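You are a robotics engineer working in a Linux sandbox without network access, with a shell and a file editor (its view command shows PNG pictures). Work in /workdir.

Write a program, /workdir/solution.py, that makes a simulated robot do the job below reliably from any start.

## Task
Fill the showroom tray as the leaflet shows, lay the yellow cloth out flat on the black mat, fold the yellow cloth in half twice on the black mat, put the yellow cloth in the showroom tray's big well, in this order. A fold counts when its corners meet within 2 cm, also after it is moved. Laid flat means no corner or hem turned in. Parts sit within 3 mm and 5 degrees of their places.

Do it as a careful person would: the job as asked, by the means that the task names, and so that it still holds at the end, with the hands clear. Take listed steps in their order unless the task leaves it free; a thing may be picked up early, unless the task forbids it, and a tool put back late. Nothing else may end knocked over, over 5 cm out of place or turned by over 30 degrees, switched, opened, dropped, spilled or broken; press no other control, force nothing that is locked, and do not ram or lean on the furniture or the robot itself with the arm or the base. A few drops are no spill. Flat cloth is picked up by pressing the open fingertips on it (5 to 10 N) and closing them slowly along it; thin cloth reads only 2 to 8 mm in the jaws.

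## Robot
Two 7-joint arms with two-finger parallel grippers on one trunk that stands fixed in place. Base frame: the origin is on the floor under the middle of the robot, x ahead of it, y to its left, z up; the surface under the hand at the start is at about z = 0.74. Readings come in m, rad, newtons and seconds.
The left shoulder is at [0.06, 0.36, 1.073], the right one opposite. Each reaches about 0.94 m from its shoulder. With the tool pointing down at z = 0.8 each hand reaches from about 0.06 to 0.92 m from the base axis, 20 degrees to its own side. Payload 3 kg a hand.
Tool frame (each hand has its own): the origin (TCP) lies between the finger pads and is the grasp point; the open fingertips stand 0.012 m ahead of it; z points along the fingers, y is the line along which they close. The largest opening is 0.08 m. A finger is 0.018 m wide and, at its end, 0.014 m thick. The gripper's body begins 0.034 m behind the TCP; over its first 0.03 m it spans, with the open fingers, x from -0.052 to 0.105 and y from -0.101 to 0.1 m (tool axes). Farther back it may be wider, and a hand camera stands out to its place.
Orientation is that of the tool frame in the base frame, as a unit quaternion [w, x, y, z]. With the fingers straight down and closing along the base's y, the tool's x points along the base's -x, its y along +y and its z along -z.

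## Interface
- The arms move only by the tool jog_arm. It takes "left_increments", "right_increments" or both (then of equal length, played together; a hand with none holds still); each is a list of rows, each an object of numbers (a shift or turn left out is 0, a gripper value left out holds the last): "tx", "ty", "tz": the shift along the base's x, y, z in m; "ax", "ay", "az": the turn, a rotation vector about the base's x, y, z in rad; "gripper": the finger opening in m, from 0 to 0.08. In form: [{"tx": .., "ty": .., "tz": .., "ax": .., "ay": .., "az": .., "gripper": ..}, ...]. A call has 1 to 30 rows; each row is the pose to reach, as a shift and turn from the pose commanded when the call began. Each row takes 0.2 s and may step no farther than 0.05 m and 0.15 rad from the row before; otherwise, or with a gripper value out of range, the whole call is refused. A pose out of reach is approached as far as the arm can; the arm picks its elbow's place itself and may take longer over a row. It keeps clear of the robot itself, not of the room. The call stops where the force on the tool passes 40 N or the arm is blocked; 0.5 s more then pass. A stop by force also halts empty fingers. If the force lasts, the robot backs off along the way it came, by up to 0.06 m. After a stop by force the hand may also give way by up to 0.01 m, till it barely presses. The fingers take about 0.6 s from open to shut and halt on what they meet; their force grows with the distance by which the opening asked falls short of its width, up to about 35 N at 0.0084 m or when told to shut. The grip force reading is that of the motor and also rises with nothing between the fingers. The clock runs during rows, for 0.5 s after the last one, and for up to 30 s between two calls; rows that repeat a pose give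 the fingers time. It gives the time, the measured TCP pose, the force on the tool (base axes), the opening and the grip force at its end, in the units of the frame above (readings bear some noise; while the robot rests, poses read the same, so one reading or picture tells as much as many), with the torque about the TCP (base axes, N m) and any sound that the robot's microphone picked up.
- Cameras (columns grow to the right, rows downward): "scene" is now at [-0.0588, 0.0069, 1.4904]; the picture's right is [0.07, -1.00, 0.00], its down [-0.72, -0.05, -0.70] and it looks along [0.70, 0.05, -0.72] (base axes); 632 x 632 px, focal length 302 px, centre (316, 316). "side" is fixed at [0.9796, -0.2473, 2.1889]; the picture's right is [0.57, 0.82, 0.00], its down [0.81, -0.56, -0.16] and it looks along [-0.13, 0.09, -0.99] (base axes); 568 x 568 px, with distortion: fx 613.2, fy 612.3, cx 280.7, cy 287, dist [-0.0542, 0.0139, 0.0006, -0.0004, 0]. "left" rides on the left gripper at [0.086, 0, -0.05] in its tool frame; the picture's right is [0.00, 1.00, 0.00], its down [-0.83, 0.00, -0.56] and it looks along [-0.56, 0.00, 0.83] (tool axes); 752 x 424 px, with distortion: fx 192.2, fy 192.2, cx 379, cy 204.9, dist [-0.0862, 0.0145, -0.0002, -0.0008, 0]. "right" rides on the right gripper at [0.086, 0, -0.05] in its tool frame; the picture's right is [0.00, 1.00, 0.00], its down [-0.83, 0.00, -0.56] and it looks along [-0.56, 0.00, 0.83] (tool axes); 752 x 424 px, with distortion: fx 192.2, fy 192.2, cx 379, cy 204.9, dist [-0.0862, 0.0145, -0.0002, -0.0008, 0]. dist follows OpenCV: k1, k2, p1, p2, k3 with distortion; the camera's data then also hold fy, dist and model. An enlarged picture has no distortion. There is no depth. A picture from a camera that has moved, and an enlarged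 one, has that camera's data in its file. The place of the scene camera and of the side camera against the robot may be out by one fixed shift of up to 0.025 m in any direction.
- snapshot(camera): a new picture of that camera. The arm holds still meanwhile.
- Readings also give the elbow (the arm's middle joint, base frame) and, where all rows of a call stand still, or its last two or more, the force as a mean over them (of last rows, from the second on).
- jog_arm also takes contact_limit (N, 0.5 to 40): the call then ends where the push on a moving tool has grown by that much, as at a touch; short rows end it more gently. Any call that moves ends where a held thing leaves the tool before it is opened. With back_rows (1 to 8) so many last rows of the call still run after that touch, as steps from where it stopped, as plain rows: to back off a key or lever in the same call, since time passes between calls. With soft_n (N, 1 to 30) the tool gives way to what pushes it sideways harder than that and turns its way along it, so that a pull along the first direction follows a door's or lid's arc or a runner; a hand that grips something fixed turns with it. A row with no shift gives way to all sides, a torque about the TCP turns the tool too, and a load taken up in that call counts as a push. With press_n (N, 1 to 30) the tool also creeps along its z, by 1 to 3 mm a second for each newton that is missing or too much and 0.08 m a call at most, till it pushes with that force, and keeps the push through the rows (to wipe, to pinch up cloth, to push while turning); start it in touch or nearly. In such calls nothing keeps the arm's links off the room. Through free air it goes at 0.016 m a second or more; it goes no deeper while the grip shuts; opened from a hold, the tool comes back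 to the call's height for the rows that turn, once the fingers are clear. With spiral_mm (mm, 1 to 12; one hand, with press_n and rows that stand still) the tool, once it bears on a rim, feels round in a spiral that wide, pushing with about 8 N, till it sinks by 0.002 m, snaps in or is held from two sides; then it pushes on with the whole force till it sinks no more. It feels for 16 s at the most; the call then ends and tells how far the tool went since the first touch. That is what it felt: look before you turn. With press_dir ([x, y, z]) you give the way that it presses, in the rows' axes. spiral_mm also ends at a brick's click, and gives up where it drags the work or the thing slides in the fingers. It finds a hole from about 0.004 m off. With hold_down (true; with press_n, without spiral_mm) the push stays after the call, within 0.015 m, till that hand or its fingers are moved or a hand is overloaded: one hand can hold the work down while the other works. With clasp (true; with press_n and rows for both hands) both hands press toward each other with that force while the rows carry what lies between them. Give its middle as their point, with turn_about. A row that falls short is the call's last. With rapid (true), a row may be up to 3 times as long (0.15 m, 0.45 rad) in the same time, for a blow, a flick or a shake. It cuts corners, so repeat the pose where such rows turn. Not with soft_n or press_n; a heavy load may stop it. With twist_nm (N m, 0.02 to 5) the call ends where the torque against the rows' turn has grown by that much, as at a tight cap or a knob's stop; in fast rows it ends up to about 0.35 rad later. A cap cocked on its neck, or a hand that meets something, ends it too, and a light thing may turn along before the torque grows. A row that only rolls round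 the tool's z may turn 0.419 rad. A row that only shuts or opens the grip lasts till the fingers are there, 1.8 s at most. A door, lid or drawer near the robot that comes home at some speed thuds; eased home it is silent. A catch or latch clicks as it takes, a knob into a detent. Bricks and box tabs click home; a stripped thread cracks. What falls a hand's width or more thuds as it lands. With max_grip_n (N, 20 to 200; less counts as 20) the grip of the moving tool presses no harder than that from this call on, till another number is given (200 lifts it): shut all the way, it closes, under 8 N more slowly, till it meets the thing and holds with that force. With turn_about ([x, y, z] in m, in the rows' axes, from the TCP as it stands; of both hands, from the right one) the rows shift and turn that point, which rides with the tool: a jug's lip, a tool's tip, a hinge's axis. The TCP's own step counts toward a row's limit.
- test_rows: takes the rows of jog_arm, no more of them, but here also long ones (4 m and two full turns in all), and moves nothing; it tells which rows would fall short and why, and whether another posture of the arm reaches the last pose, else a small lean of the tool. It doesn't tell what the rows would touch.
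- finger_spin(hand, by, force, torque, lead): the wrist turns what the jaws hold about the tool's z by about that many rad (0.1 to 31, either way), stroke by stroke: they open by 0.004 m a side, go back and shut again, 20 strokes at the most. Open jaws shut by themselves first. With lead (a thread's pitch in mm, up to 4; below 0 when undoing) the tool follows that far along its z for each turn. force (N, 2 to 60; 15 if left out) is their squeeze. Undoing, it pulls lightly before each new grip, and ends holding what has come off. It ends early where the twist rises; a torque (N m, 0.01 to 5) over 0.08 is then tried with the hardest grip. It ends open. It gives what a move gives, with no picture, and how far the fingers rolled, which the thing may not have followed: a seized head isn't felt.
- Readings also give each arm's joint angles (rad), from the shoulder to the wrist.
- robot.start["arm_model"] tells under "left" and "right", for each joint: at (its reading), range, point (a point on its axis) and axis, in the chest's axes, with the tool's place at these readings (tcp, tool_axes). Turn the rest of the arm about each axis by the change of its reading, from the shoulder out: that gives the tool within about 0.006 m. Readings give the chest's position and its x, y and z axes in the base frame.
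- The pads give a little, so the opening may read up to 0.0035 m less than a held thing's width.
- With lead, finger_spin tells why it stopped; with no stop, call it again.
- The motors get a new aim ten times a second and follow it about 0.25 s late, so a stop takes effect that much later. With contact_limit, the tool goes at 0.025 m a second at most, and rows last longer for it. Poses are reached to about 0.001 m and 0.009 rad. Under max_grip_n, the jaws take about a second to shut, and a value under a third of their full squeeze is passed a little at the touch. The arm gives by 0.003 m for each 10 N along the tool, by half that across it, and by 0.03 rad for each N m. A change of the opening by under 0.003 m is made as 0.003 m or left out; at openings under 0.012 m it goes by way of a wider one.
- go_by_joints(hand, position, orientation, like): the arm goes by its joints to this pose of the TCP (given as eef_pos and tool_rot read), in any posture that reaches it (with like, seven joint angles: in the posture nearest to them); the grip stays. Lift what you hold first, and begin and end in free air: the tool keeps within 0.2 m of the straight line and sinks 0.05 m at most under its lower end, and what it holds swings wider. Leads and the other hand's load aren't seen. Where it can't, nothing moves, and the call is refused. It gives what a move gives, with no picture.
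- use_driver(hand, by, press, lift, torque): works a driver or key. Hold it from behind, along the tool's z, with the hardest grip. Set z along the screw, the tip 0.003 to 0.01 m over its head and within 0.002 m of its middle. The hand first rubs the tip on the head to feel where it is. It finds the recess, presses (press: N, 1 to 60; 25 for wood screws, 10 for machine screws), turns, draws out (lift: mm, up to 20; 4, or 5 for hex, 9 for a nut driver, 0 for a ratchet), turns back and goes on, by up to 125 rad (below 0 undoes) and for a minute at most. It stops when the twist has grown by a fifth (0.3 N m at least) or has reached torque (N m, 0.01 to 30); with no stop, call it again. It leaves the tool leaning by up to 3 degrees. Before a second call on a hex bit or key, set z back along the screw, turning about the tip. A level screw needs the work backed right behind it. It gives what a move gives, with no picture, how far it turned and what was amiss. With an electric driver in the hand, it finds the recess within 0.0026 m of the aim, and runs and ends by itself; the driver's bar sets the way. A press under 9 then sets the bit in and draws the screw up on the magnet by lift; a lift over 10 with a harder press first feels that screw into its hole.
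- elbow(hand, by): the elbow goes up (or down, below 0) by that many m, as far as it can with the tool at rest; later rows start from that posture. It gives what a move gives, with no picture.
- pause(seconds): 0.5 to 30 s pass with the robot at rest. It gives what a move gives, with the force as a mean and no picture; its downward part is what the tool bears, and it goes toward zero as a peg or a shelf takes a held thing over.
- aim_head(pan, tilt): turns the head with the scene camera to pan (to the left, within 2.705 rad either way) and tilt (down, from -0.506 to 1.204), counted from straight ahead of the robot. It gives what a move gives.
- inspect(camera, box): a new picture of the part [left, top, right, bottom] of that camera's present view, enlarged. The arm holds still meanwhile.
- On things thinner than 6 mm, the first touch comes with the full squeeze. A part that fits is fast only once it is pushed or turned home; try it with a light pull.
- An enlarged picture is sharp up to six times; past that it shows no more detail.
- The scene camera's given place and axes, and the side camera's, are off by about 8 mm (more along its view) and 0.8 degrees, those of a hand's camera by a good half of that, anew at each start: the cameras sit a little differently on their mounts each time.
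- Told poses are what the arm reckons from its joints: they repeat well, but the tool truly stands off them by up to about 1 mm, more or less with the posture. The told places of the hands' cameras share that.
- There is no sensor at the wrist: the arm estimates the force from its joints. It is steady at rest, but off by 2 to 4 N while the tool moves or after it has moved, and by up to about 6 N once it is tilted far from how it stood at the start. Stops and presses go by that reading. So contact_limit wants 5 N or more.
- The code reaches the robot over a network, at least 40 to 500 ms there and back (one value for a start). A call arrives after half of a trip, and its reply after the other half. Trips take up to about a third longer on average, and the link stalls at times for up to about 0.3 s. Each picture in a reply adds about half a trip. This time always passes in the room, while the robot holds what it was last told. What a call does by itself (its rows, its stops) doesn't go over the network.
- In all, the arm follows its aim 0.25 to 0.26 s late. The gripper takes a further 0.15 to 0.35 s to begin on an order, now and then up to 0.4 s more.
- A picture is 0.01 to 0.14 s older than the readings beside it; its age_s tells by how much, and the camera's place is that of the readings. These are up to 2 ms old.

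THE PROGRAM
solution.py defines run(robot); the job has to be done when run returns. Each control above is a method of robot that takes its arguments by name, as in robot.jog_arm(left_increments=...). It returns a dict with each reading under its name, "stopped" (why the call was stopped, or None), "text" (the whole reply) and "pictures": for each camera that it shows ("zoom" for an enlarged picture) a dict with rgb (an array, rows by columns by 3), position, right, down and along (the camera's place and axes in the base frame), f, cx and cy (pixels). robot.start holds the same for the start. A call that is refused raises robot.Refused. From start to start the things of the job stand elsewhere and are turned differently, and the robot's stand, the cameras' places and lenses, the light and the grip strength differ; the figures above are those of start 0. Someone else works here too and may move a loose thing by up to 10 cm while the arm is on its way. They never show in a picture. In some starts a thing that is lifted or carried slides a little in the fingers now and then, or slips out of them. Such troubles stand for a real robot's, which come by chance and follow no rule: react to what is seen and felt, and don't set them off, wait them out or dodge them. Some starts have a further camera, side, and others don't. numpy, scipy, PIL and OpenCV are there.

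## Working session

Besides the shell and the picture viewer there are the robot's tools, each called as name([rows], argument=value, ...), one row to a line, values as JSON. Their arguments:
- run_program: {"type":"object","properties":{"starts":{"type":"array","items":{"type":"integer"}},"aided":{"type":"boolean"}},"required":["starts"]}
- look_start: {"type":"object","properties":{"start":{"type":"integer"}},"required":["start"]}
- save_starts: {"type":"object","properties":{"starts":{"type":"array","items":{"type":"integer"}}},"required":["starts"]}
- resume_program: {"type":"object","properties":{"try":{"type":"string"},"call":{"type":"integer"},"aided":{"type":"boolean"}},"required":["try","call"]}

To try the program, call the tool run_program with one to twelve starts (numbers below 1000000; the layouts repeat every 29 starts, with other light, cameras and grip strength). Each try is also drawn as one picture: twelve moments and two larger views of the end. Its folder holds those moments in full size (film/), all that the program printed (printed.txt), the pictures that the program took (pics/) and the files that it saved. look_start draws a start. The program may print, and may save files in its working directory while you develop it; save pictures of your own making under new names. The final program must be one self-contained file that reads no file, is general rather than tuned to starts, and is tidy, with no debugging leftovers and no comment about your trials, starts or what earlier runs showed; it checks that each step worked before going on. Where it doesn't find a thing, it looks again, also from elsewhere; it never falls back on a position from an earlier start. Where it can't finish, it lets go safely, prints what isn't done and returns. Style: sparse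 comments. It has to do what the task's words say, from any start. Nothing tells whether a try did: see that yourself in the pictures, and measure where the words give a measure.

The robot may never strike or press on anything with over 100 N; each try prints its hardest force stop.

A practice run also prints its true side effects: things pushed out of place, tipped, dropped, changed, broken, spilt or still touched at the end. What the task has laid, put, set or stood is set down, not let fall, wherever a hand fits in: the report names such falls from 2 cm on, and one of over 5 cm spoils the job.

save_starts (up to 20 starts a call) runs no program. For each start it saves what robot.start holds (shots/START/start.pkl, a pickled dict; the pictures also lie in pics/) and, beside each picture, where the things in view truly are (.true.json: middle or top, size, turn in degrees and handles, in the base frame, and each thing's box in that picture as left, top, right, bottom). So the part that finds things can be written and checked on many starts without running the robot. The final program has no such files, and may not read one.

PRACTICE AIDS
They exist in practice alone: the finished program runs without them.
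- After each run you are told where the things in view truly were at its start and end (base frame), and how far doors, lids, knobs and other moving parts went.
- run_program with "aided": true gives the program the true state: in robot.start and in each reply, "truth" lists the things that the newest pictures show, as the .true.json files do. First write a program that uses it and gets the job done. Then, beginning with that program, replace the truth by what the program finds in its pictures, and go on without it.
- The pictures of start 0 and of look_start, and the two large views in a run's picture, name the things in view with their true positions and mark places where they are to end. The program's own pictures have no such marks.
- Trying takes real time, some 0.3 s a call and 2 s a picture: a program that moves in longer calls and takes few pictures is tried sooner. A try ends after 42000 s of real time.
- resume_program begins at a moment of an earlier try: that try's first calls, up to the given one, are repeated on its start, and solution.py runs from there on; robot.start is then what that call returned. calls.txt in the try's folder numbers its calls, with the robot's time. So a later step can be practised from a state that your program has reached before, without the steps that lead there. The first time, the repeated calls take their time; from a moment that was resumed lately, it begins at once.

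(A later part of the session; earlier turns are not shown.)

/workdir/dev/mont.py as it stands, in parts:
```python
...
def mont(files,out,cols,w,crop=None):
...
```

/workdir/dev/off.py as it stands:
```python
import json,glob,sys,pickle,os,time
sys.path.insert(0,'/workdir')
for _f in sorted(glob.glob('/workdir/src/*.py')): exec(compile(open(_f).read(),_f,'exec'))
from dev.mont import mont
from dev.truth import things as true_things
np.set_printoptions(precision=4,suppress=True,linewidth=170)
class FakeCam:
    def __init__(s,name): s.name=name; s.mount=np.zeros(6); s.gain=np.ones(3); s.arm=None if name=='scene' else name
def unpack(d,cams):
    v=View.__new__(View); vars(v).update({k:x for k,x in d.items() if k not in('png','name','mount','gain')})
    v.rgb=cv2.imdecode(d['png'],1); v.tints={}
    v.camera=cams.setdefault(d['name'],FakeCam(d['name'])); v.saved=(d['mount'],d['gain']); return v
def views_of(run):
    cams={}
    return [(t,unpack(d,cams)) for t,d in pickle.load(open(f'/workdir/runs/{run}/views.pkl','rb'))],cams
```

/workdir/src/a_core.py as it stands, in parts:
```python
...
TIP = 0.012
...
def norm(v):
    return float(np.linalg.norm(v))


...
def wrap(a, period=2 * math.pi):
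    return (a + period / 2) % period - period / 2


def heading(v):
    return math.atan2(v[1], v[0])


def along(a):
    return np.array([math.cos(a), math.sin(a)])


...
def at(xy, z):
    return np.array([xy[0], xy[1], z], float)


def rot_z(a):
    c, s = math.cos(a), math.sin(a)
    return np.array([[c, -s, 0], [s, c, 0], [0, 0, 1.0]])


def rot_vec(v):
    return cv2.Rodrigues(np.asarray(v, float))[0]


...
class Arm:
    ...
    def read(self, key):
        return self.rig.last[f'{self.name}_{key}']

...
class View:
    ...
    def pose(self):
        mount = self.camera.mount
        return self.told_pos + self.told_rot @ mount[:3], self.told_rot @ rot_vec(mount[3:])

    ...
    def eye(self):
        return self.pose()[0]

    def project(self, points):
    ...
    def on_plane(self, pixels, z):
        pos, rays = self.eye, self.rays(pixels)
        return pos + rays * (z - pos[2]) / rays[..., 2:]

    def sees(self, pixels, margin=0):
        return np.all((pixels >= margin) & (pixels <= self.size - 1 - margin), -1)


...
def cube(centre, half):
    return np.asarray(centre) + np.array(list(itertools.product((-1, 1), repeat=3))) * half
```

View /workdir/tmp/m1.png

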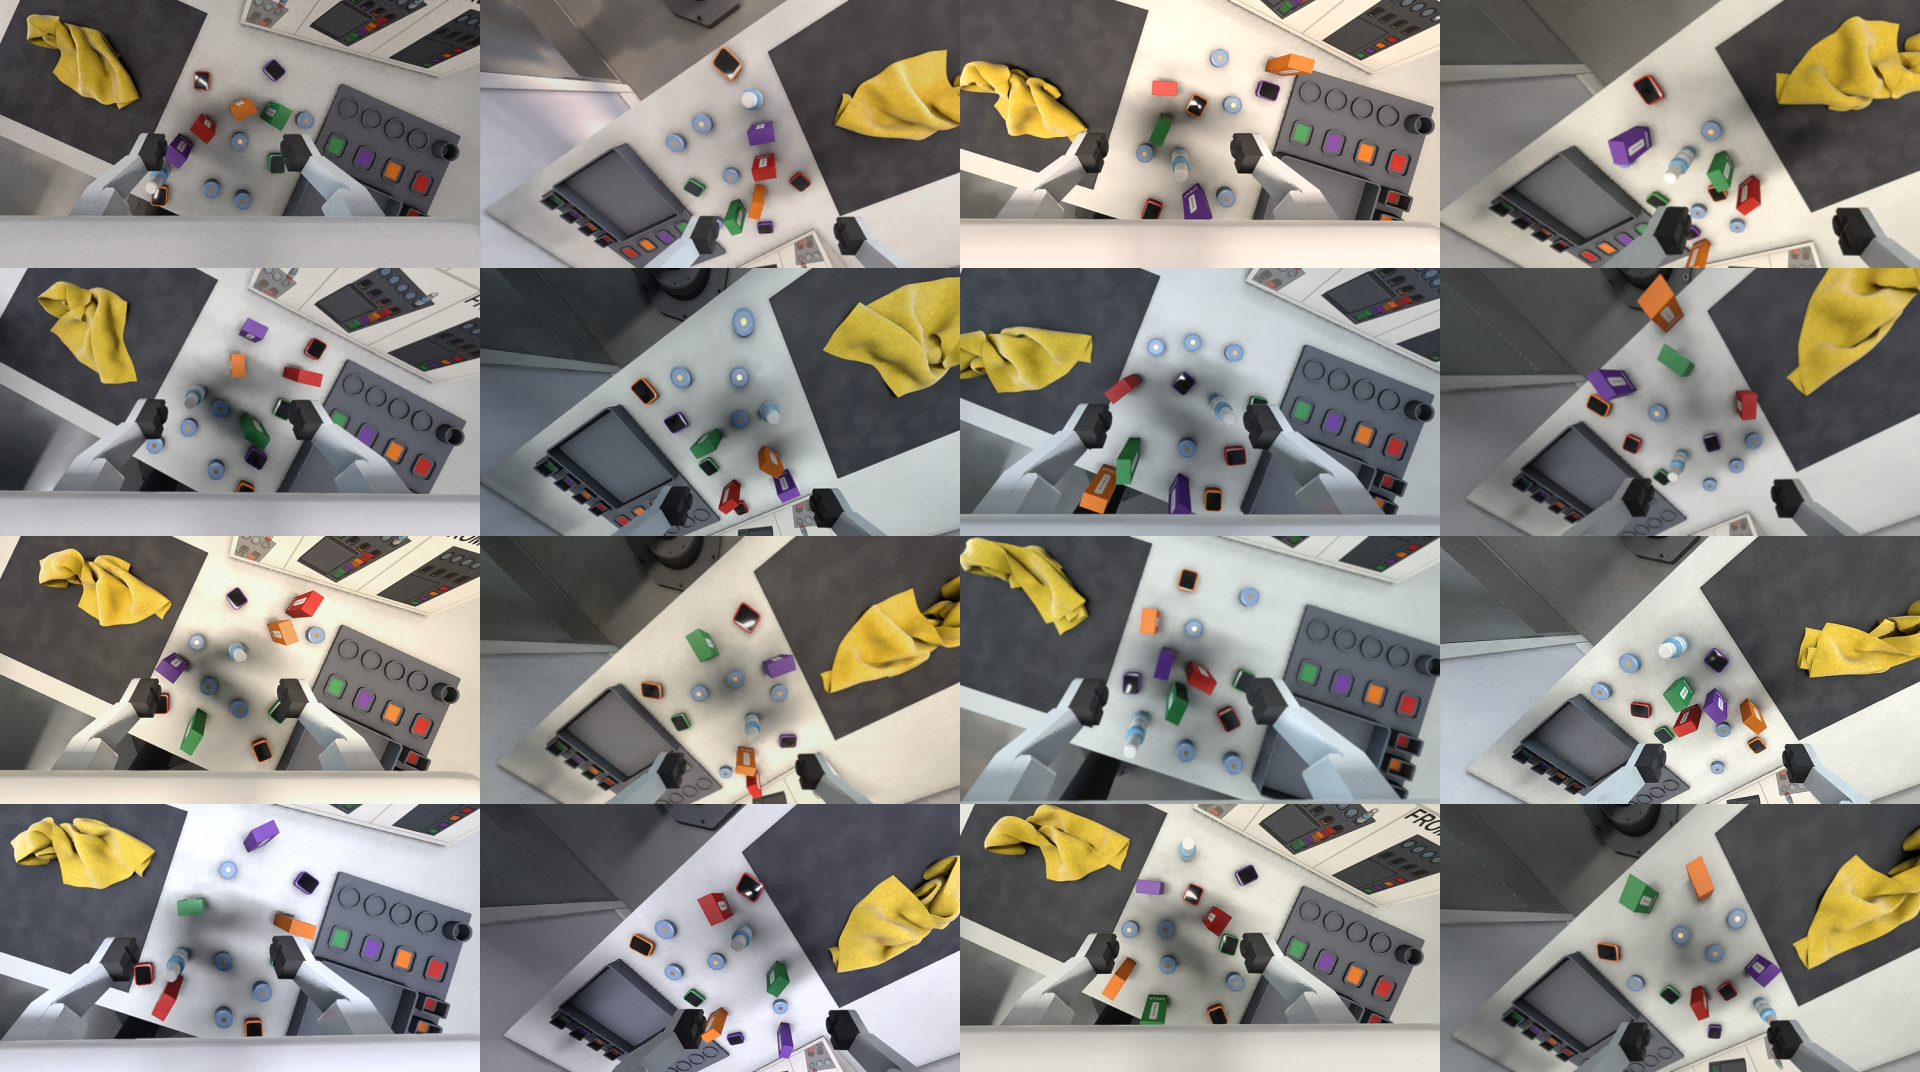

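```bash
cd /workdir; cat > src/b_see.py <<'EOF'


# ---------------------------------------------------------------- colours

# hue, hue tolerance, and the saturations over which a pixel comes to count
COLOURS = {'red': (0, 11, 0.2, 0.5), 'orange': (25, 12, 0.2, 0.55), 'yellow': (50, 13, 0.2, 0.5),
           'green': (130, 35, 0.14, 0.42), 'purple': (272, 24, 0.18, 0.45),
           'blue': (216, 20, 0.12, 0.26), 'sky': (203, 20, 0.14, 0.34)}


def ramp(v, low, high):
    return np.clip((v - low) / (high - low), 0, 1)


def balance(view):
    """Take the camera's colour cast from the bright, nearly grey parts of a wide picture."""
    rgb = cv2.blur(view.rgb, (5, 5))[::3, ::3].reshape(-1, 3).astype(float)
    top = rgb.max(1)
    grey = rgb[(np.ptp(rgb, axis=1) < 0.22 * top) & (top < 250)]
    grey = grey[grey.sum(1) >= np.percentile(grey.sum(1), 60)]
    view.camera.gain = 1 / np.median(grey / grey.mean(1, keepdims=True), axis=0)


def tint(view, colour):
    """How plainly each pixel shows that colour, from 0 to 1."""
    if 'hsv' not in view.tints:
        rgb = cv2.GaussianBlur(view.rgb.astype(np.float32), (0, 0), 0.6) * (view.camera.gain / 255)
        view.tints['hsv'] = cv2.split(cv2.cvtColor(rgb.astype(np.float32), cv2.COLOR_RGB2HSV))
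    if colour not in view.tints:
        h, s, v = view.tints['hsv']
        hue, spread, low, high = COLOURS[colour]
        dark = (0.18, 0.3) if colour in ('blue', 'sky') else (0.07, 0.16)
        view.tints[colour] = (ramp(np.abs(wrap(h - hue, 360)), 1.3 * spread, 0.7 * spread) *
                              ramp(s, low, high) * ramp(v, *dark)).astype(np.float32)
    return view.tints[colour]


def sample(image, pixels):
    pixels = np.asarray(pixels, np.float32)
    flat = pixels.reshape(-1, pixels.shape[-2], 2)
    values = cv2.remap(image, flat[..., 0], flat[..., 1], cv2.INTER_LINEAR, borderMode=cv2.BORDER_REPLICATE)
    return values.reshape(pixels.shape[:-1] + image.shape[2:])


# ---------------------------------------------------------------- shapes

def outline(hx, hy, radius):
    turns = np.linspace(0, math.pi / 2, 9 if radius else 1)
    return np.array([np.array([hx - radius, hy - radius]) * sign + radius * along(t + k * math.pi / 2)
                     for k, sign in enumerate(((1, 1), (-1, 1), (-1, -1), (1, -1))) for t in turns])


def solid(hx, hy, radius, levels, centre=(0, 0)):
    """Corner points of a convex solid, from its outline and (height, inset) pairs."""
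    return np.array([at(p + centre, z) for z, inset in levels
                     for p in outline(hx - inset, hy - inset, max(radius - inset, 0))])


class Kind:
    def __init__(self, name, half, radius, bodies, edges):
        self.name, self.half, self.radius = name, np.array(half), radius
        self.bodies = bodies
        self.edges = edges  # (corner points, colour or None for the thing's own, +1 if it lies inside)
        self.round = radius == half[0]


PACK_BODY = solid(0.019, 0.011, 0, [(-0.032, 0), (0.032, 0)])
WATCH_BODY = solid(0.0165, 0.0195, 0.008, [(-0.0055, 0.001), (-0.0045, 0), (0.004, 0), (0.0055, 0.001)])
WATCH_FACE = solid(0.0145, 0.0175, 0.006, [(0.0055, 0)])
CHARGER_BODY = solid(0.017, 0.017, 0.017, [(-0.0065, 0.0005), (-0.006, 0), (0.006, 0), (0.0065, 0.0005)])
CHARGER_DOT = solid(0.0044, 0.0044, 0.0044, [(0.0065, 0)])
BOTTLE_BODY = solid(0.014, 0.014, 0.014, [(-0.04, 0.001), (-0.039, 0), (0.015, 0), (0.019, 0.003)])
BOTTLE_CAP = solid(0.009, 0.009, 0.009, [(0.019, 0), (0.039, 0), (0.04, 0.001)])

PACK = Kind('strap pack', (0.019, 0.011, 0.032), 0, [PACK_BODY], [(PACK_BODY, None, 1)])
WATCH = Kind('watch head', (0.0165, 0.0195, 0.0055), 0.008, [WATCH_BODY],
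             [(WATCH_BODY, None, 1), (WATCH_FACE, None, -1)])
CHARGER = Kind('charger', (0.017, 0.017, 0.0065), 0.017, [CHARGER_BODY],
               [(CHARGER_BODY, None, 1), (CHARGER_DOT, None, -1)])
BOTTLE = Kind('bottle', (0.014, 0.014, 0.04), 0.014, [BOTTLE_BODY, BOTTLE_CAP], [(BOTTLE_BODY, None, 1)])

# The tray's frame has its origin on the floor of the big well, with the rings ahead.
ORDER = ('red', 'orange', 'purple', 'green')
POCKETS = {colour: np.array([0.132, -0.133 + 0.062 * k]) for k, colour in enumerate(ORDER)}
SLOTS = {colour: np.array([0.068 - 0.044 * k, -0.1355]) for k, colour in enumerate(ORDER)}
RINGS = [np.array([0.21, 0.06 - 0.05 * k]) for k in range(5)]
TRAY = Kind('tray', (0.168, 0.128, 0), 0, [],
            [(solid(0.015, 0.012, 0, [(0, 0)], POCKETS[colour]), colour, 1) for colour in ORDER])
TRAY_FLOOR = 0.008


class Thing:
    def __init__(self, kind, colour, pos, yaw=0.0):
        self.kind, self.colour = kind, colour
        self.pos, self.rot = np.array(pos, float), rot_z(yaw)
        self.support = 0.0

    def __str__(self):
        return f'{self.colour} {self.kind.name}' if self.colour in ORDER else self.kind.name

    @property
    def yaw(self):
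        return heading(self.rot[:, 0])

    def world(self, points):
        return self.pos + np.asarray(points) @ self.rot.T


def finger(opening, side):
    inner = opening / 2
    return np.array([[x * half, side * (inner + y), z] for x in (-1, 1) for z, half, near, far in
                     ((TIP, 0.009, 0, 0.014), (-0.008, 0.0105, 0, 0.018), (-0.034, 0.0105, 0.004, 0.028))
                     for y in (near, far)])


PALM = cube([-0.009, 0, -0.08], [0.043, 0.101, 0.046])
LENS = cube([0.068, 0, -0.06], [0.037, 0.028, 0.026])


def paint(mask, view, points, grow=0):
    hull = cv2.convexHull(np.clip(view.project(points), -4000, 4000).round().astype(np.int32))
    cv2.fillConvexPoly(mask, hull, 1)
    if grow:
        cv2.polylines(mask, [hull], True, 1, 2 * grow)


def hand_mask(view):
    """The pixels that the grippers hide."""
    if 'hands' not in view.tints:
        mask = np.zeros(view.rgb.shape[:2], np.uint8)
        for name, (pos, rot, width) in view.hands.items():
            if name == view.camera.name:
                pieces = [cube([0.03, 0, -0.036], [0.002, 0.1, 0.002])[[0, 2, 4, 6]]]
                pieces = [np.r_[pieces[0], pieces[0] - [0.1, 0, 0.05]]]
            else:
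                pieces = [PALM, LENS, cube([0, 0, -0.22], [0.07, 0.07, 0.12])]
            for piece in pieces + [finger(width, 1), finger(width, -1)]:
                points = pos + piece @ rot.T
                depth = (points - view.eye) @ view.pose()[1][:, 2]
                if depth.min() > 0:
                    paint(mask, view, points, math.ceil(0.0008 * view.focal[0] / max(depth.mean(), 0.06)))
        view.tints['hands'] = mask
    return view.tints['hands']


def hidden_mask(view, thing, others):
    mask = hand_mask(view).copy()
    far = norm((thing.pos - view.eye)[:2])
    for other in others:
        if other is not thing and (norm((other.pos - view.eye)[:2]) < far or other.pos[2] > thing.pos[2] + 0.015):
            for body in other.kind.bodies:
                paint(mask, view, other.world(body), 2)
    return mask


# ---------------------------------------------------------------- fitting shapes to pictures

def find_edges(view, thing, others, reach):
    """Points on the thing's outlines, their normals, and how many pixels off the picture shows them."""
    mask = hidden_mask(view, thing, others)
    found = []
    for corners, colour, sense in thing.kind.edges:
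        points = thing.world(corners)
        depth = (points.mean(0) - view.eye) @ view.pose()[1][:, 2]
        pixels = view.project(points)
        if depth < 0.03 or not view.sees(pixels).any():
            continue
        scale = view.focal[0] / depth
        hull = cv2.convexHull(pixels.astype(np.float32), returnPoints=False)[:, 0]
        loop = np.r_[hull, hull[0]]
        sides = np.diff(pixels[loop], axis=0)
        run = np.r_[0, np.cumsum(np.linalg.norm(sides, axis=1))]
        steps = np.arange(0.5, run[-1], max(2.0, 0.002 * scale))
        side = np.searchsorted(run, steps) - 1
        points = np.stack([np.interp(steps, run, points[loop, k]) for k in range(3)], -1)
        normals = np.c_[sides[side, 1], -sides[side, 0]] / np.diff(run)[side, None]
        pixels = view.project(points)
        spots = np.clip(pixels.round().astype(int), 0, view.size - 1)
        open_ = view.sees(pixels, 3) & (mask[spots[:, 1], spots[:, 0]] == 0)
        if not open_.any():
            continue
        points, normals, pixels = points[open_], normals[open_], pixels[open_]
        span, flank = math.ceil(max(reach * scale, 2.5)), int(np.clip(0.0007 * scale, 2, 5))
        offsets = np.arange(-span - flank, span + flank + 1)
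        lines = sample(tint(view, colour or thing.colour), pixels[:, None] + offsets[:, None] * normals[:, None])
        weights = np.r_[np.linspace(0.6, 1, flank), 0, -np.linspace(1, 0.6, flank)]
        drop = sense * ndimage.correlate1d(lines, weights / weights[:flank].sum(), axis=1)[:, flank:-flank]
        best = np.argmax(drop * (1 - 0.4 * np.linspace(-1, 1, 2 * span + 1) ** 2), axis=1)
        inner, rows = np.clip(best, 1, 2 * span - 1), np.arange(len(best))
        a, b, c = drop[rows, inner - 1], drop[rows, inner], drop[rows, inner + 1]
        miss = inner - span + np.clip(0.5 * (a - c) / np.minimum(a - 2 * b + c, -1e-6), -1, 1)
        found.append((points, normals, miss, ramp(b, 0.12, 0.35) * (best == inner), np.full(len(miss), scale)))
    return [np.concatenate(column) for column in zip(*found)]


ON_TABLE = np.array([0.02, 0.02, 0.001, 1e-4, 1e-4, 0.3])
FIXED = np.full(6, 1e-4)


def fit(things, views, others=(), play=ON_TABLE, frame=np.eye(3), cameras=(), reaches=(0.005, 0.003, 0.002, 0.001)):
    """Move the things, and the mounts of these cameras, till their outlines match the pictures."""
    spreads = [play * [1, 1, 1, 1, 1, 1e-3 if t.kind.round and play is ON_TABLE else 1] for t in things]
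    spreads += [[0.005] * 3 + [0.01] * 3 if camera.arm else [0.015] * 3 + [0.02] * 3 for camera in cameras]
    spread = np.concatenate(spreads)
    state = np.r_[np.zeros(6 * len(things)), *(camera.mount for camera in cameras)]
    for reach in reaches:
        normal, pull = np.diag(spread ** -2.0), -state / spread ** 2
        for k, thing in enumerate(things):
            seen = agreed = 0.0
            for view in views:
                edges = find_edges(view, thing, others, reach)
                if not edges:
                    continue
                points, normals, miss, weight, scale = edges
                here = view.project(points)
                slope = np.stack([((view.project(points + 1e-4 * axis) - here) * normals).sum(1) / 1e-4
                                  for axis in np.eye(3)], -1)
                rows = np.zeros((len(miss), len(state)))
                rows[:, 6 * k:6 * k + 6] = np.c_[slope @ frame, np.cross(points - thing.pos, slope) @ frame]
                if view.camera in cameras:
                    j, (eye, axes) = len(things) + cameras.index(view.camera), view.pose()
                    rows[:, 6 * j:6 * j + 6] = -np.c_[slope @ axes, np.cross(points - eye, slope) @ axes]
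                sigma = 0.7 + 0.0003 * scale
                seen += len(miss)
                agreed += (weight * (np.abs(miss) < 1.5 * sigma)).sum()
                weight = weight / (1 + (miss / np.maximum(0.6 * reach * scale, sigma)) ** 2) / sigma ** 2
                normal += rows.T @ (rows * weight[:, None])
                pull += rows.T @ (miss * weight)
            thing.support = agreed / (seen + 15)
        step = np.linalg.solve(normal, pull)
        state += step
        for thing, change in zip(things, step.reshape(-1, 6)):
            thing.pos = thing.pos + frame @ change[:3]
            thing.rot = rot_vec(frame @ change[3:]) @ thing.rot
        for camera, mount in zip(cameras, state.reshape(-1, 6)[len(things):]):
            camera.mount = mount.copy()
            for view in views:
                view.tints.pop('hands', None)


def find_tray(view, table):
    """The tray, from the row of four coloured pocket floors."""
    spots = {}
    for colour in ORDER:
        count, _, stats, centres = cv2.connectedComponentsWithStats((tint(view, colour) > 0.5).astype(np.uint8))
        centres = centres[1:][stats[1:, cv2.CC_STAT_AREA] >= 12]
        if not len(centres):
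            return None
        spots[colour] = view.on_plane(centres, table + TRAY_FLOOR)[:, :2]
    trays = []
    for red, green in itertools.product(spots['red'], spots['green']):
        between = [np.linalg.norm(spots[ORDER[k]] - (red + (green - red) * k / 3), axis=1).min() for k in (1, 2)]
        if abs(norm(green - red) - 0.186) < 0.02 and max(between) < 0.008:
            yaw = heading(green - red) - math.pi / 2
            origin = at((red + green) / 2, table + TRAY_FLOOR) - rot_z(yaw) @ at((POCKETS['red'] + POCKETS['green']) / 2, 0)
            trays.append(Thing(TRAY, None, origin, yaw))
            fit(trays[-1:], [view], play=ON_TABLE * [1, 1, 10, 1, 1, 1])
    return max((tray for tray in trays if tray.support > 0.5), key=lambda tray: tray.support, default=None)
EOF
cat >> dev/off.py <<'EOF'
def draw(v,things,crop=None):
    im=v.rgb[...,::-1].copy(); S=16
    for t in things:
        for pts in [e[0] for e in t.kind.edges]+t.kind.bodies[1:]:
            h=cv2.convexHull((v.project(t.world(pts))*S).astype(np.int32)); cv2.polylines(im,[h],True,(0,255,255),1,cv2.LINE_AA,4)
    c=cv2.findContours(hand_mask(v),0,1)[0]; cv2.drawContours(im,c,-1,(255,0,255),1)
    return im
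KINDS={'pack':PACK,'head':WATCH,'charger':CHARGER,'bottle':BOTTLE}
def truth_parts(ts):
    out=[]
    for t in ts:
        k=KINDS.get(t['name'].split()[-1])
        if k:
            p=np.array(t['centre']); 
            if t.get('tilt',0)==0 and abs(p[2]-0.74-k.half[2])<0.0011: p[2]=0.74+k.half[2]
            out.append(Thing(k,{CHARGER:'blue',BOTTLE:'sky'}.get(k,t['name'].split()[0]),p,math.radians(t['yaw'])))
    return out
EOF
cat > dev/t4.py <<'EOF'
exec(open('/workdir/dev/off.py').read())
import collections
st=collections.defaultdict(list); ims=[]
for r in sorted(glob.glob('runs/015*')):
    V,c=views_of(r[5:]); s=int(r.split('start')[1]); T=true_things(s)
    balance(V[0][1]); balance([v for t,v in V if t=='left'][0]); balance([v for t,v in V if t=='scene'][0])
    tray=find_tray(V[0][1],0.74)
    tv=[v for t,v in V if t=='tray']
    fit([tray],tv,play=ON_TABLE*[1,1,10,1,1,1],cameras=[c['right']],reaches=(.012,.008,.005,.003,.002,.001,.001))
    well=np.array([t for t in T if 'well' in t['name']][0]['top'])
    print(s,(tray.pos-well)*1000,round(tray.yaw,4),round(tray.support,2),c['right'].mount*1000,c['right'].gain)
    P=truth_parts(T)
    for t,v in V:
        if t!='survey': continue
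        tint(v,'red'); hsv=np.dstack(v.tints['hsv'])
        for p in P:
            m=hidden_mask(v,p,P)
            th=np.linspace(0,6.28,12)
            pts={CHARGER:np.c_[.009*np.cos(th),.009*np.sin(th),0*th+.0065],PACK:np.c_[.007*np.cos(th),.007*np.sin(th),0*th+.032],WATCH:solid(.0155,.0185,.007,[(.005,0)]),BOTTLE:np.c_[.012*np.cos(th),.012*np.sin(th),0*th+.016]}[p.kind]
            px=v.project(p.world(pts))
            if v.sees(px,2).all() and not sample(m,px).any():
                x=sample(hsv,px.round()); x[:,0]=wrap(x[:,0]-150,360)+150; st[str(p)].append(np.median(x,0))
    if s in(32,45): ims+=[draw(V[5][1],P+[tray]),draw(tv[0],[tray])]
for k,x in sorted(st.items()):
    x=np.array(x); print(k,len(x),np.round(np.percentile(x,[0,10,50,90,100],axis=0).T,2).tolist())
mont(ims,'tmp/m1.png',2,752)
EOF
python3 dev/t4.py
```

```text
31 [-0.2023 -0.4213  0.6091] 0.004 0.98 [-2.3744  0.7753 -7.0056  5.1575  2.783  -9.887 ] [1.0197 1.0044 0.9748]
32 [ 1.1616 -0.0575 -6.3622] -0.0029 0.94 [ 3.2703  3.7564  0.9417 11.2962 -2.5417 -1.2252] [0.9465 1.     1.0568]
34 [ 0.0842  0.0531 -0.7128] 0.0006 0.98 [-0.8298  2.8266  2.5387  2.7115 -5.8028 -3.9435] [1.0014 1.     1.0014]
37 [0.5931 1.1309 1.7785] -0.0135 0.98 [ 0.9552  1.4533  5.4304 -4.738   2.042   9.1372] [1.0353 0.9923 0.975 ]
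40 [-0.3992  0.2083  1.1503] 0.002 0.98 [ 3.272  -3.0254 -5.0397 11.3969 -0.5529 -2.936 ] [0.9422 0.9893 1.0817]
45 [-0.067   0.5552  0.3638] -0.0042 0.98 [-0.134  -0.7014  7.9195 -5.2601 -0.4785  7.6572] [1.0275 0.985  0.9898]
53 [0.1144 1.49   1.3553] -0.0188 0.98 [ 4.9926  2.9018  1.6175 -7.1455  9.4983 22.516 ] [1.0251 1.0064 0.9707]
57 [-0.0085 -0.2611 -0.2106] 0.0053 0.98 [ 2.1054  3.7987  1.5286 -3.4443  1.2644 -1.2228] [0.9784 0.9846 1.0407]
bottle 27 [[121.2, 203.62, 205.5, 207.12, 209.76], [0.02, 0.13, 0.27, 0.36, 0.41], [0.43, 0.6, 0.74, 0.87, 1.0]]
charger 114 [[214.26, 215.7, 217.02, 219.31, 222.05], [0.14, 0.18, 0.27, 0.32, 0.47], [0.31, 0.5, 0.74, 0.9, 1.06]]
green strap pack 25 [[123.69, 127.84, 134.01, 137.25, 137.93], [0.38, 0.4, 0.47, 0.65, 0.67], [0.23, 0.3, 0.58, 0.73, 0.74]]
green watch head 24 [[107.56, 113.87, 130.37, 135.89, 138.22], [0.1, 0.13, 0.21, 0.36, 0.39], [0.22, 0.24, 0.56, 0.72, 0.78]]
orange strap pack 28 [[22.11, 23.01, 25.11, 28.21, 28.6], [0.51, 0.57, 0.7, 0.77, 0.82], [0.6, 0.69, 0.92, 1.0, 1.02]]
orange watch head 23 [[17.02, 17.46, 19.66, 25.71, 26.75], [0.14, 0.28, 0.43, 0.59, 0.68], [0.29, 0.36, 0.62, 0.84, 0.87]]
purple strap pack 27 [[265.86, 268.66, 269.98, 276.45, 277.84], [0.33, 0.42, 0.5, 0.56, 0.67], [0.3, 0.43, 0.68, 0.76, 0.82]]
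purple watch head 30 [[258.42, 261.02, 269.37, 283.43, 288.23], [0.06, 0.15, 0.23, 0.3, 0.37], [0.31, 0.49, 0.65, 0.77, 0.87]]
red strap pack 30 [[0.03, 0.36, 1.67, 3.25, 3.59], [0.59, 0.61, 0.68, 0.76, 0.81], [0.38, 0.53, 0.8, 0.92, 0.94]]
red watch head 20 [[-0.8, -0.29, 1.67, 6.22, 12.18], [0.11, 0.29, 0.4, 0.5, 0.53], [0.31, 0.4, 0.61, 0.79, 0.84]]
```

View /workdir/tmp/m1.png

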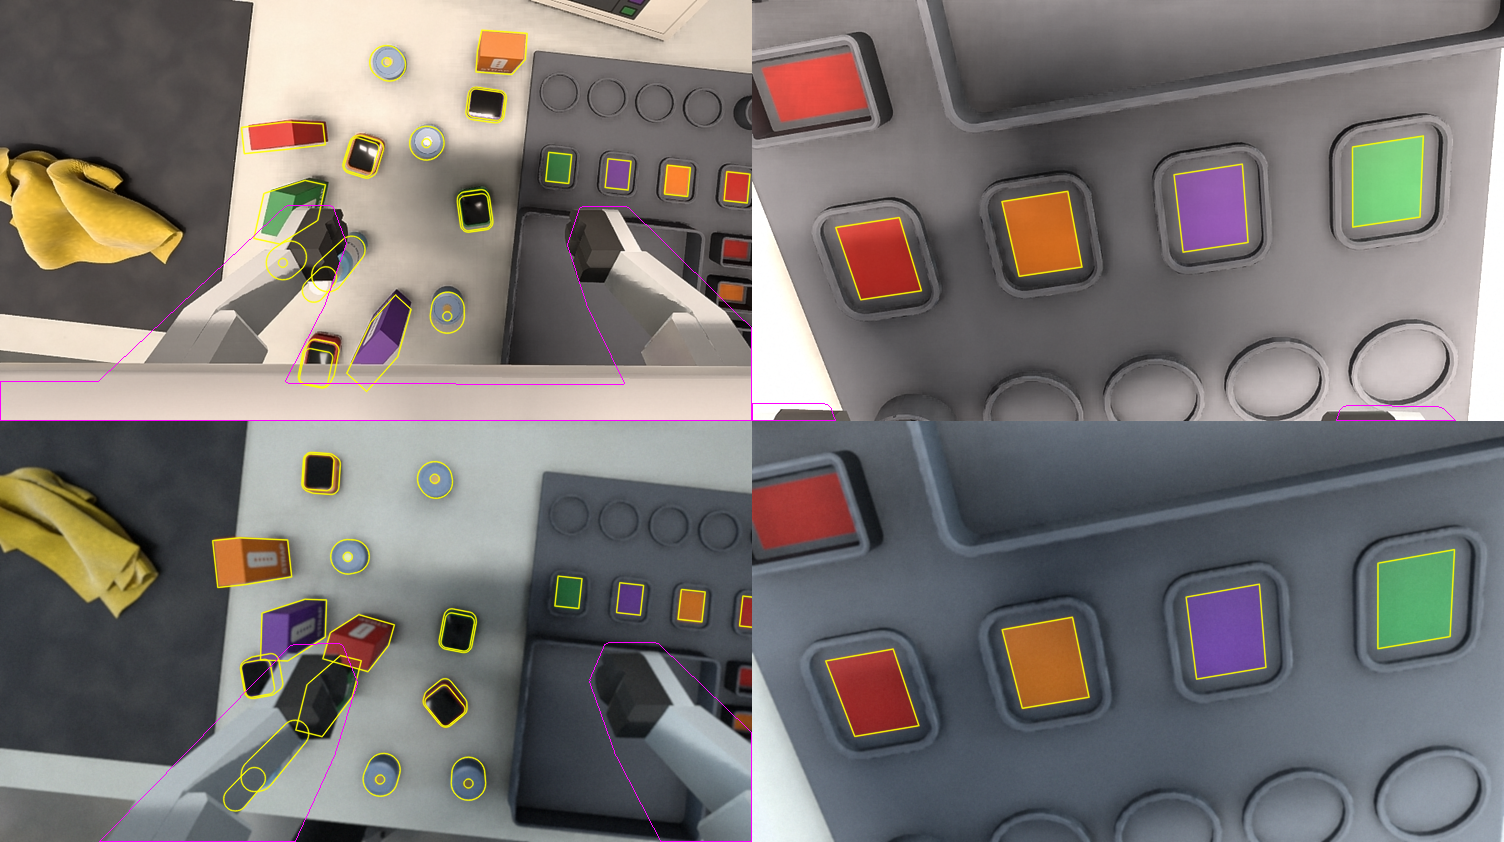

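```bash
cd /workdir; python3 - <<'EOF'
s=open('src/b_see.py').read()
s=s.replace("""                pieces = [cube([0.03, 0, -0.036], [0.002, 0.1, 0.002])[[0, 2, 4, 6]]]
                pieces = [np.r_[pieces[0], pieces[0] - [0.1, 0, 0.05]]]
""","""                pieces = [cube([-0.012, 0, -0.058], [0.04, 0.101, 0.026])]
""")
s+='''

def find_parts(kind, colour, views, table, box, others=(), count=1):
    """The best supported upright things of that kind and colour within the box (low and high corner)."""
    cell = 0.0015
    grid = np.stack(np.meshgrid(*(np.arange(a - 0.03, b + 0.03, cell) for a, b in zip(*box)), indexing='ij'), -1)
    heights = {PACK: (0.006, 0.03, 0.058), BOTTLE: (0.006, 0.05)}.get(kind, (2 * kind.half[2] - 0.001,))
    total, seen = np.zeros(grid.shape[:2]), np.zeros(grid.shape[:2])
    for view, height in itertools.product(views, heights):
        pixels = view.project(np.dstack([grid, np.full(grid.shape[:2], table + height)]))
        shown = view.sees(pixels) & (sample(hand_mask(view), pixels) == 0)
        total += sample(tint(view, colour), pixels) * shown
        seen += shown
    plan = (total / np.maximum(seen, len(heights))).astype(np.float32)
    offsets = (np.stack(np.mgrid[-22:23, -22:23], -1) * cell)
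    yaws = [0.0] if kind.round else np.arange(0, math.pi, math.pi / 18)
    scores = []
    for yaw in yaws:
        gap = rim_distance(offsets @ rot_z(yaw)[:2, :2], kind.half, kind.radius)
        inside = (gap < 0) & (gap > (-0.003 if kind is WATCH else -1))
        around = (gap > 0.002) & (gap < 0.007) | (gap < -0.005) & ~inside
        scores.append(cv2.filter2D(plan, -1, inside / inside.sum() - (1 if kind.half[2] < 0.01 else 0.5) * around / around.sum()))
    score = np.max(scores, axis=0)
    score[(grid < box[0]).any(-1) | (grid > box[1]).any(-1)] = 0
    for other in others:
        score[np.linalg.norm(grid - other.pos[:2], axis=-1) < 0.02] = 0
    found = []
    for _ in range(count + 2):
        peak = np.unravel_index(np.argmax(score), score.shape)
        if score[peak] < 0.08:
            break
        thing = Thing(kind, colour, at(grid[peak], table + kind.half[2]), yaws[np.argmax([s[peak] for s in scores])])
        score[np.linalg.norm(grid - grid[peak], axis=-1) < 0.02] = 0
        fit([thing], views, others)
        if thing.support > 0.4 and all(norm(thing.pos - t.pos) > 0.02 for t in found):
            found.append(thing)
    return sorted(found, key=lambda t: -t.support)[:count]
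'''
s=s.replace('''class Kind:''','''def rim_distance(xy, half, radius):
    """Signed distance from a rounded rectangle about the origin."""
    q = np.abs(xy) - (np.asarray(half)[:2] - radius)
    return np.linalg.norm(np.maximum(q, 0), axis=-1) + np.minimum(q.max(-1), 0) - radius


class Kind:''')
open('src/b_see.py','w').write(s)
EOF
cat > dev/t5.py <<'EOF'
exec(open('/workdir/dev/off.py').read())
ims=[]
def cmp(p,T):
    t=min((t for t in T if t.kind is p.kind and t.colour==p.colour),key=lambda t:norm(t.pos-p.pos))
    return '%s%s %.1f/%.0f s%.2f'%(p.colour[0],p.kind.name[0],1000*norm(t.pos-p.pos),0 if p.kind.round else math.degrees(wrap(p.yaw-t.yaw,math.pi)),p.support)
for r in sorted(glob.glob('runs/015*')):
    t0=time.time()
    V,c=views_of(r[5:]); s=int(r.split('start')[1]); T=true_things(s)
    balance(V[0][1]); balance([v for t,v in V if t=='left'][0]); balance([v for t,v in V if t=='scene'][0])
    tray=find_tray(V[0][1],0.74)
    tv=[v for t,v in V if v.camera.name=='right']
    fit([tray],tv,play=ON_TABLE*[1,1,10,1,1,1],cameras=[c['right']],reaches=(.012,.008,.005,.003,.002,.001,.001))
    well=np.array([t for t in T if 'well' in t['name']][0]['top'])
    print(s,(tray.pos-well)*1000,round(tray.yaw,4),round(tray.support,2),c['right'].mount*1000)
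    sv=[v for t,v in V if t=='survey']; table=tray.pos[2]-TRAY_FLOOR
    box=(tray.pos[:2]+[-.15,.1],tray.pos[:2]+[.32,.45]); P=[]
    for kind,col,n in [(PACK,k,1) for k in ORDER]+[(BOTTLE,'sky',1)]+[(WATCH,k,1) for k in ORDER]+[(CHARGER,'blue',4)]:
        P+=find_parts(kind,col,sv,table,box,P,n)
    print(len(P),'; '.join(cmp(p,truth_parts(T)) for p in P))
    fit(P,tv,P,cameras=[c['right']],reaches=(.002,.001)); fit([tray],tv,reaches=(.002,.001))
    print(len(P),'; '.join(cmp(p,truth_parts(T)) for p in P),(tray.pos-well)*1000,round(tray.yaw,4),round(time.time()-t0,1))
EOF
python3 dev/t5.py
```

```text
31 [-0.1111  0.0074  0.9921] 0.0005 0.97 [-2.0946  0.3075 -7.3007  2.6408  1.3904 -6.5149]
12 rs 0.5/-0 s0.93; os 0.2/0 s0.95; ps 0.7/4 s0.71; gs 2.0/0 s0.80; sb 166.4/0 s0.49; rw 0.6/0 s0.59; ow 1.5/-1 s0.57; pw 0.6/-0 s0.43; gw 1.4/0 s0.54; bc 2.9/0 s0.48; bc 1.9/0 s0.43; bc 0.6/0 s0.43
12 rs 1.0/1 s0.94; os 0.8/-0 s0.96; ps 1.3/5 s0.71; gs 1.5/0 s0.76; sb 165.7/0 s0.43; rw 1.3/0 s0.58; ow 1.5/-2 s0.57; pw 0.8/0 s0.41; gw 1.3/-0 s0.52; bc 2.5/0 s0.46; bc 2.9/0 s0.41; bc 2.2/0 s0.42 [-0.0371 -0.2781  0.7596] 0.0009 2.2
32 [ 0.1875 -0.3197 -1.4703] 0.0001 0.98 [ 3.3744  3.1582 -3.9085  3.611  -2.6554 -3.9138]
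12 rs 2.2/-0 s0.94; os 1.7/-0 s0.96; ps 1.6/-0 s0.83; gs 2.9/-1 s0.80; sb 116.0/0 s0.59; rw 0.7/1 s0.65; ow 2.8/-0 s0.58; pw 2.5/1 s0.46; gw 4.2/-1 s0.59; bc 3.6/0 s0.61; bc 4.2/0 s0.60; bc 4.3/0 s0.56
12 rs 2.5/-1 s0.94; os 2.3/-1 s0.96; ps 2.1/-0 s0.77; gs 2.9/-0 s0.62; sb 116.0/0 s0.54; rw 0.9/1 s0.67; ow 2.7/-1 s0.54; pw 2.6/0 s0.42; gw 4.5/-1 s0.54; bc 4.5/0 s0.59; bc 4.2/0 s0.59; bc 4.3/0 s0.55 [ 0.1782 -0.2115 -1.4292] -0.001 2.1
34 [ 0.0486  0.1477 -0.3876] 0.0001 0.99 [-0.9993  2.9982  2.2207  3.1062 -4.9551 -3.5776]
12 rs 1.1/0 s0.85; os 0.7/0 s0.88; ps 2.2/-6 s0.61; gs 2.4/-2 s0.70; sb 157.5/0 s0.41; rw 2.2/-0 s0.43; ow 0.7/-1 s0.61; pw 1.6/0 s0.41; gw 2.5/-1 s0.46; bc 2.1/0 s0.71; bc 1.1/0 s0.70; bc 2.0/0 s0.70
12 rs 1.2/-1 s0.89; os 0.4/0 s0.92; ps 2.3/-6 s0.63; gs 2.3/0 s0.66; sb 157.7/0 s0.41; rw 2.1/-1 s0.42; ow 0.9/-1 s0.60; pw 2.4/-0 s0.39; gw 2.8/-0 s0.42; bc 2.5/0 s0.70; bc 1.5/0 s0.74; bc 1.8/0 s0.67 [ 0.0851  0.2101 -0.4293] 0.0002 2.1
37 [ 0.3201 -1.0162  0.056 ] 0.0011 0.99 [ 0.9893  1.5612  7.2887 -2.8564  2.5461 -5.2492]
13 rs 0.7/-1 s0.93; os 2.1/2 s0.81; ps 2.1/-1 s0.71; gs 1.8/-2 s0.81; sb 1.6/0 s0.40; rw 2.9/-1 s0.58; ow 2.0/-0 s0.54; pw 3.6/0 s0.50; gw 2.9/-0 s0.58; bc 2.5/0 s0.85; bc 2.4/0 s0.83; bc 2.6/0 s0.82; bc 2.1/0 s0.76
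13 rs 1.0/-1 s0.93; os 1.6/2 s0.88; ps 2.3/-1 s0.66; gs 2.4/-1 s0.65; sb 1.0/0 s0.38; rw 3.1/-2 s0.54; ow 2.0/-0 s0.52; pw 3.9/1 s0.43; gw 2.5/-0 s0.52; bc 1.9/0 s0.81; bc 2.8/0 s0.75; bc 2.2/0 s0.77; bc 2.1/0 s0.73 [ 0.4516 -1.0449  0.283 ] 0.0012 2.2
40 [-0.2038  0.2682  0.4766] 0.0008 0.99 [ 3.2771 -3.3036 -4.2565 10.6818 -1.0126 -1.8237]
12 rs 1.5/1 s0.88; os 1.7/-1 s0.94; ps 1.4/3 s0.85; gs 3.1/11 s0.49; rw 3.1/-1 s0.53; ow 1.7/1 s0.55; pw 1.5/-1 s0.46; gw 3.1/-1 s0.52; bc 2.2/0 s0.76; bc 1.7/0 s0.73; bc 2.6/0 s0.67; bc 2.1/0 s0.64
12 rs 0.4/0 s0.91; os 0.8/0 s0.95; ps 1.6/4 s0.81; gs 2.6/11 s0.52; rw 3.9/-0 s0.52; ow 1.3/1 s0.58; pw 1.5/-1 s0.45; gw 3.1/-0 s0.44; bc 2.6/0 s0.69; bc 2.0/0 s0.64; bc 2.2/0 s0.62; bc 2.5/0 s0.53 [-0.1559  0.4255  0.4428] -0.0001 2.1
45 [-0.1905 -0.1035 -0.0666] 0.0006 0.99 [-0.3149 -0.5639  8.3802 -4.4442  0.5966  2.8319]
12 rs 1.2/-0 s0.79; os 0.6/1 s0.89; ps 2.1/-2 s0.60; gs 3.0/1 s0.75; rw 2.0/1 s0.50; ow 2.1/0 s0.49; pw 3.5/4 s0.42; gw 3.9/0 s0.45; bc 0.9/0 s0.85; bc 2.2/0 s0.79; bc 2.8/0 s0.65; bc 3.0/0 s0.59
12 rs 1.2/1 s0.82; os 0.3/0 s0.92; ps 2.8/-1 s0.66; gs 3.6/1 s0.52; rw 2.4/1 s0.49; ow 2.3/-0 s0.43; pw 4.5/4 s0.42; gw 3.5/-0 s0.41; bc 1.4/0 s0.79; bc 2.9/0 s0.78; bc 2.4/0 s0.63; bc 2.7/0 s0.58 [-0.0249 -0.0945 -0.127 ] 0.0003 2.1
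53 [-0.4517 -1.2954 -0.3856] 0.0019 0.97 [ 4.7784  2.6721  3.4614 -7.0866 12.3611  2.1998]
13 rs 1.1/2 s0.76; os 1.3/0 s0.93; ps 2.2/2 s0.75; gs 2.2/-2 s0.80; sb 1.3/0 s0.48; rw 2.7/-2 s0.59; ow 3.4/1 s0.62; pw 3.2/-1 s0.47; gw 2.7/-1 s0.54; bc 2.3/0 s0.84; bc 2.6/0 s0.79; bc 1.9/0 s0.78; bc 1.2/0 s0.78
13 rs 1.7/2 s0.80; os 1.5/0 s0.93; ps 1.6/3 s0.78; gs 2.2/-3 s0.81; sb 1.8/0 s0.52; rw 3.0/-2 s0.61; ow 3.2/0 s0.52; pw 3.2/-1 s0.45; gw 3.0/-1 s0.54; bc 2.8/0 s0.84; bc 2.8/0 s0.77; bc 2.2/0 s0.74; bc 1.5/0 s0.76 [-0.5142 -1.2296 -0.122 ] 0.002 2.1
57 [0.05   0.4586 0.503 ] 0.0004 0.99 [ 1.9496  4.0714  0.8263 -2.8953  1.76    3.4829]
12 rs 0.8/-0 s0.95; os 1.1/0 s0.94; ps 0.7/-2 s0.87; gs 1.1/2 s0.79; rw 1.1/0 s0.52; ow 3.2/1 s0.59; pw 1.0/1 s0.46; gw 1.8/1 s0.54; bc 1.4/0 s0.80; bc 1.2/0 s0.73; bc 1.2/0 s0.73; bc 1.4/0 s0.72
12 rs 1.1/0 s0.92; os 1.3/0 s0.95; ps 1.1/-2 s0.85; gs 0.6/2 s0.78; rw 1.3/0 s0.50; ow 2.6/1 s0.60; pw 1.0/1 s0.44; gw 2.0/1 s0.50; bc 1.8/0 s0.77; bc 1.4/0 s0.69; bc 1.5/0 s0.69; bc 1.7/0 s0.63 [0.0989 0.5983 0.3872] 0.0002 2.0
```

```bash
cd /workdir; cat > dev/t6.py <<'EOF'
exec(open('/workdir/dev/off.py').read())
r='015_start45'
V,c=views_of(r); s=45; T=true_things(s); P=truth_parts(T)
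balance(V[0][1]); tray=find_tray(V[0][1],0.74)
tv=[v for t,v in V if v.camera.name=='right']
fit([tray],tv,play=ON_TABLE*[1,1,10,1,1,1],cameras=[c['right']],reaches=(.012,.008,.005,.003,.002,.001,.001))
for t,v in V:
    if v.camera.name!='right': continue
    print(t,v.focal,v.centre,v.size,v.dist)
    out=[]
    for p in P:
        if p.kind not in (CHARGER,WATCH): continue
        q=copy.copy(p); fit([q],[v],[o for o in P if o is not p],reaches=(.008,.005,.003,.002,.001))
        if q.support>0.3: out.append('%s %s'%(v.project(p.pos).round().astype(int),np.round(v.project(q.pos)-v.project(p.pos),1)))
    if t!='tray': print('   ',' | '.join(out))
EOF
python3 dev/t6.py; cat runs/015_start45/pics/*zoom.json | head -c 1500
```

```text
wide [192.2 192.2] [378.5 204.4] [752 424] [-0.0862  0.0145 -0.0002 -0.0008  0.    ]
    [443  73] [0.  0.5] | [451 212] [0.3 0.1] | [402 251] [-0.3  0.1] | [384  69] [0.1 0.4]
tray [605.8 605.8] [338.3 244.2] [752 421] None
tray [389.6 389.6] [380.6 275.2] [752 421] None
tray [547.9 547.9] [368.3 212.4] [752 421] None
leaflet [192.2 192.2] [378.5 204.4] [752 424] [-0.0862  0.0145 -0.0002 -0.0008  0.    ]
    [201 283] [0.8 0.8] | [ 95 241] [0.9 0.6] | [148 151] [1.2 0.4] | [ 47 174] [-1.4  0.4]
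survey [292.4 292.4] [464.2 127.8] [752 421] None
    [380 353] [ 0.1 -0. ] | [457 209] [0.6 0.4] | [350 135] [0.1 0.9] | [260 254] [2.8 2.2] | [435  59] [0.6 0.6] | [321  51] [0.  0.6] | [467 357] [ 0.4 -0.4] | [444 282] [0.1 0.9]
survey [252.9 252.9] [334.  132.8] [752 421] None
    [353 337] [-0.2 -0.2] | [444 227] [1.3 1.4] | [366 144] [-0.4  0.6] | [269 230] [-0.3  0.3] | [452  95] [-0.   0.5] | [356  69] [0.1 0.9] | [427 356] [-0.2 -0.1] | [420 286] [-0.4 -0.5]
survey [239.6 239.6] [299.9 226.4] [752 421] None
    [349 330] [-0.6  0.3] | [442 233] [-0.   0.4] | [374 150] [-0.6  0.7] | [459 109] [-0.2  0.8] | [370  78] [ 0.3 -0.2] | [416 353] [0.9 0.5] | [415 288] [0.7 0.9]
survey [286.9 286.9] [450.4 265.2] [752 421] None
    [381 350] [0.4 0.1] | [460 211] [-0.3  3.2] | [357 134] [0.2 1.1] | [266 249] [ 2.2 -0.1] | [443  62] [0.7 1.1] | [331  53] [0.  0.2] | [466 357] [-0.1  0.1] | [445 282] [0.4 0.4]
{"position": [0.6906, -0.4763, 0.9476], "right": [0.1784, 0.9839, 0.0013], "down": [0.9078, -0.1651, 0.3858], "along": [0.3798, -0.0676, -0.9227], "f": 605.8, "cx": 338.8, "cy": 244.7, "age_s": 0.023}{"position": [0.7715, -0.4371, 0.9879], "right": [-0.9947, 0.1034, -0.0008], "down": [0.1034, 0.9947, 0.002], "along": [0.001, 0.0019, -1.0], "f": 389.6, "cx": 381.1, "cy": 275.7, "age_s": 0.052}{"position": [0.7696, -0.4734, 0.9379], "right": [-0.1625, -0.9867, -0.0039], "down": [-0.9867, 0.1625, -0.0058], "along": [0.0064, 0.0029, -1.0], "f": 547.9, "cx": 368.8, "cy": 212.9, "age_s": 0.032}{"position": [0.8027, -0.2741, 1.0482], "right": [0.111, -0.9938, 0.0018], "down": [-0.9938, -0.111, -0.0011], "along": [0.0013, -0.0015, -1.0], "f": 292.4, "cx": 464.7, "cy": 128.3, "age_s": 0.044}{"position": [0.7821, -0.1234, 1.0479], "right": [0.3105, -0.9506, -0.0032], "down": [-0.9505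, -0.3105, -0.0117], "along": [0.0102, 0.0067, -0.9999], "f": 252.9, "cx": 334.5, "cy": 133.3, "age_s": 0.025}{"position": [0.6631, -0.1134, 1.0477], "right": [0.3777, -0.926, -0.0039], "down": [-0.926, -0.3777, -0.0027], "along": [0.0011, 0.0046, -1.0], "f": 239.6, "cx": 300.4, "cy": 226.9, "age_s": 0.05}{"position": [0.663, -0.2738, 1.0481], "right": [0.1386, -0.9904, 0.0004], "down": [-0.9904, -0.1386, -0.0045], "along": [0.0045, 0.0003, -1.0], "f": 286.9, "cx": 450.9, "cy": 265.7, "age_s": 0.024}{"position": [-0.0567, -0.014, 1.4946], "right": [-0.1293, -0.9916, 0.0], "down": [-0.6834, 0.0891, -0.7246],
```

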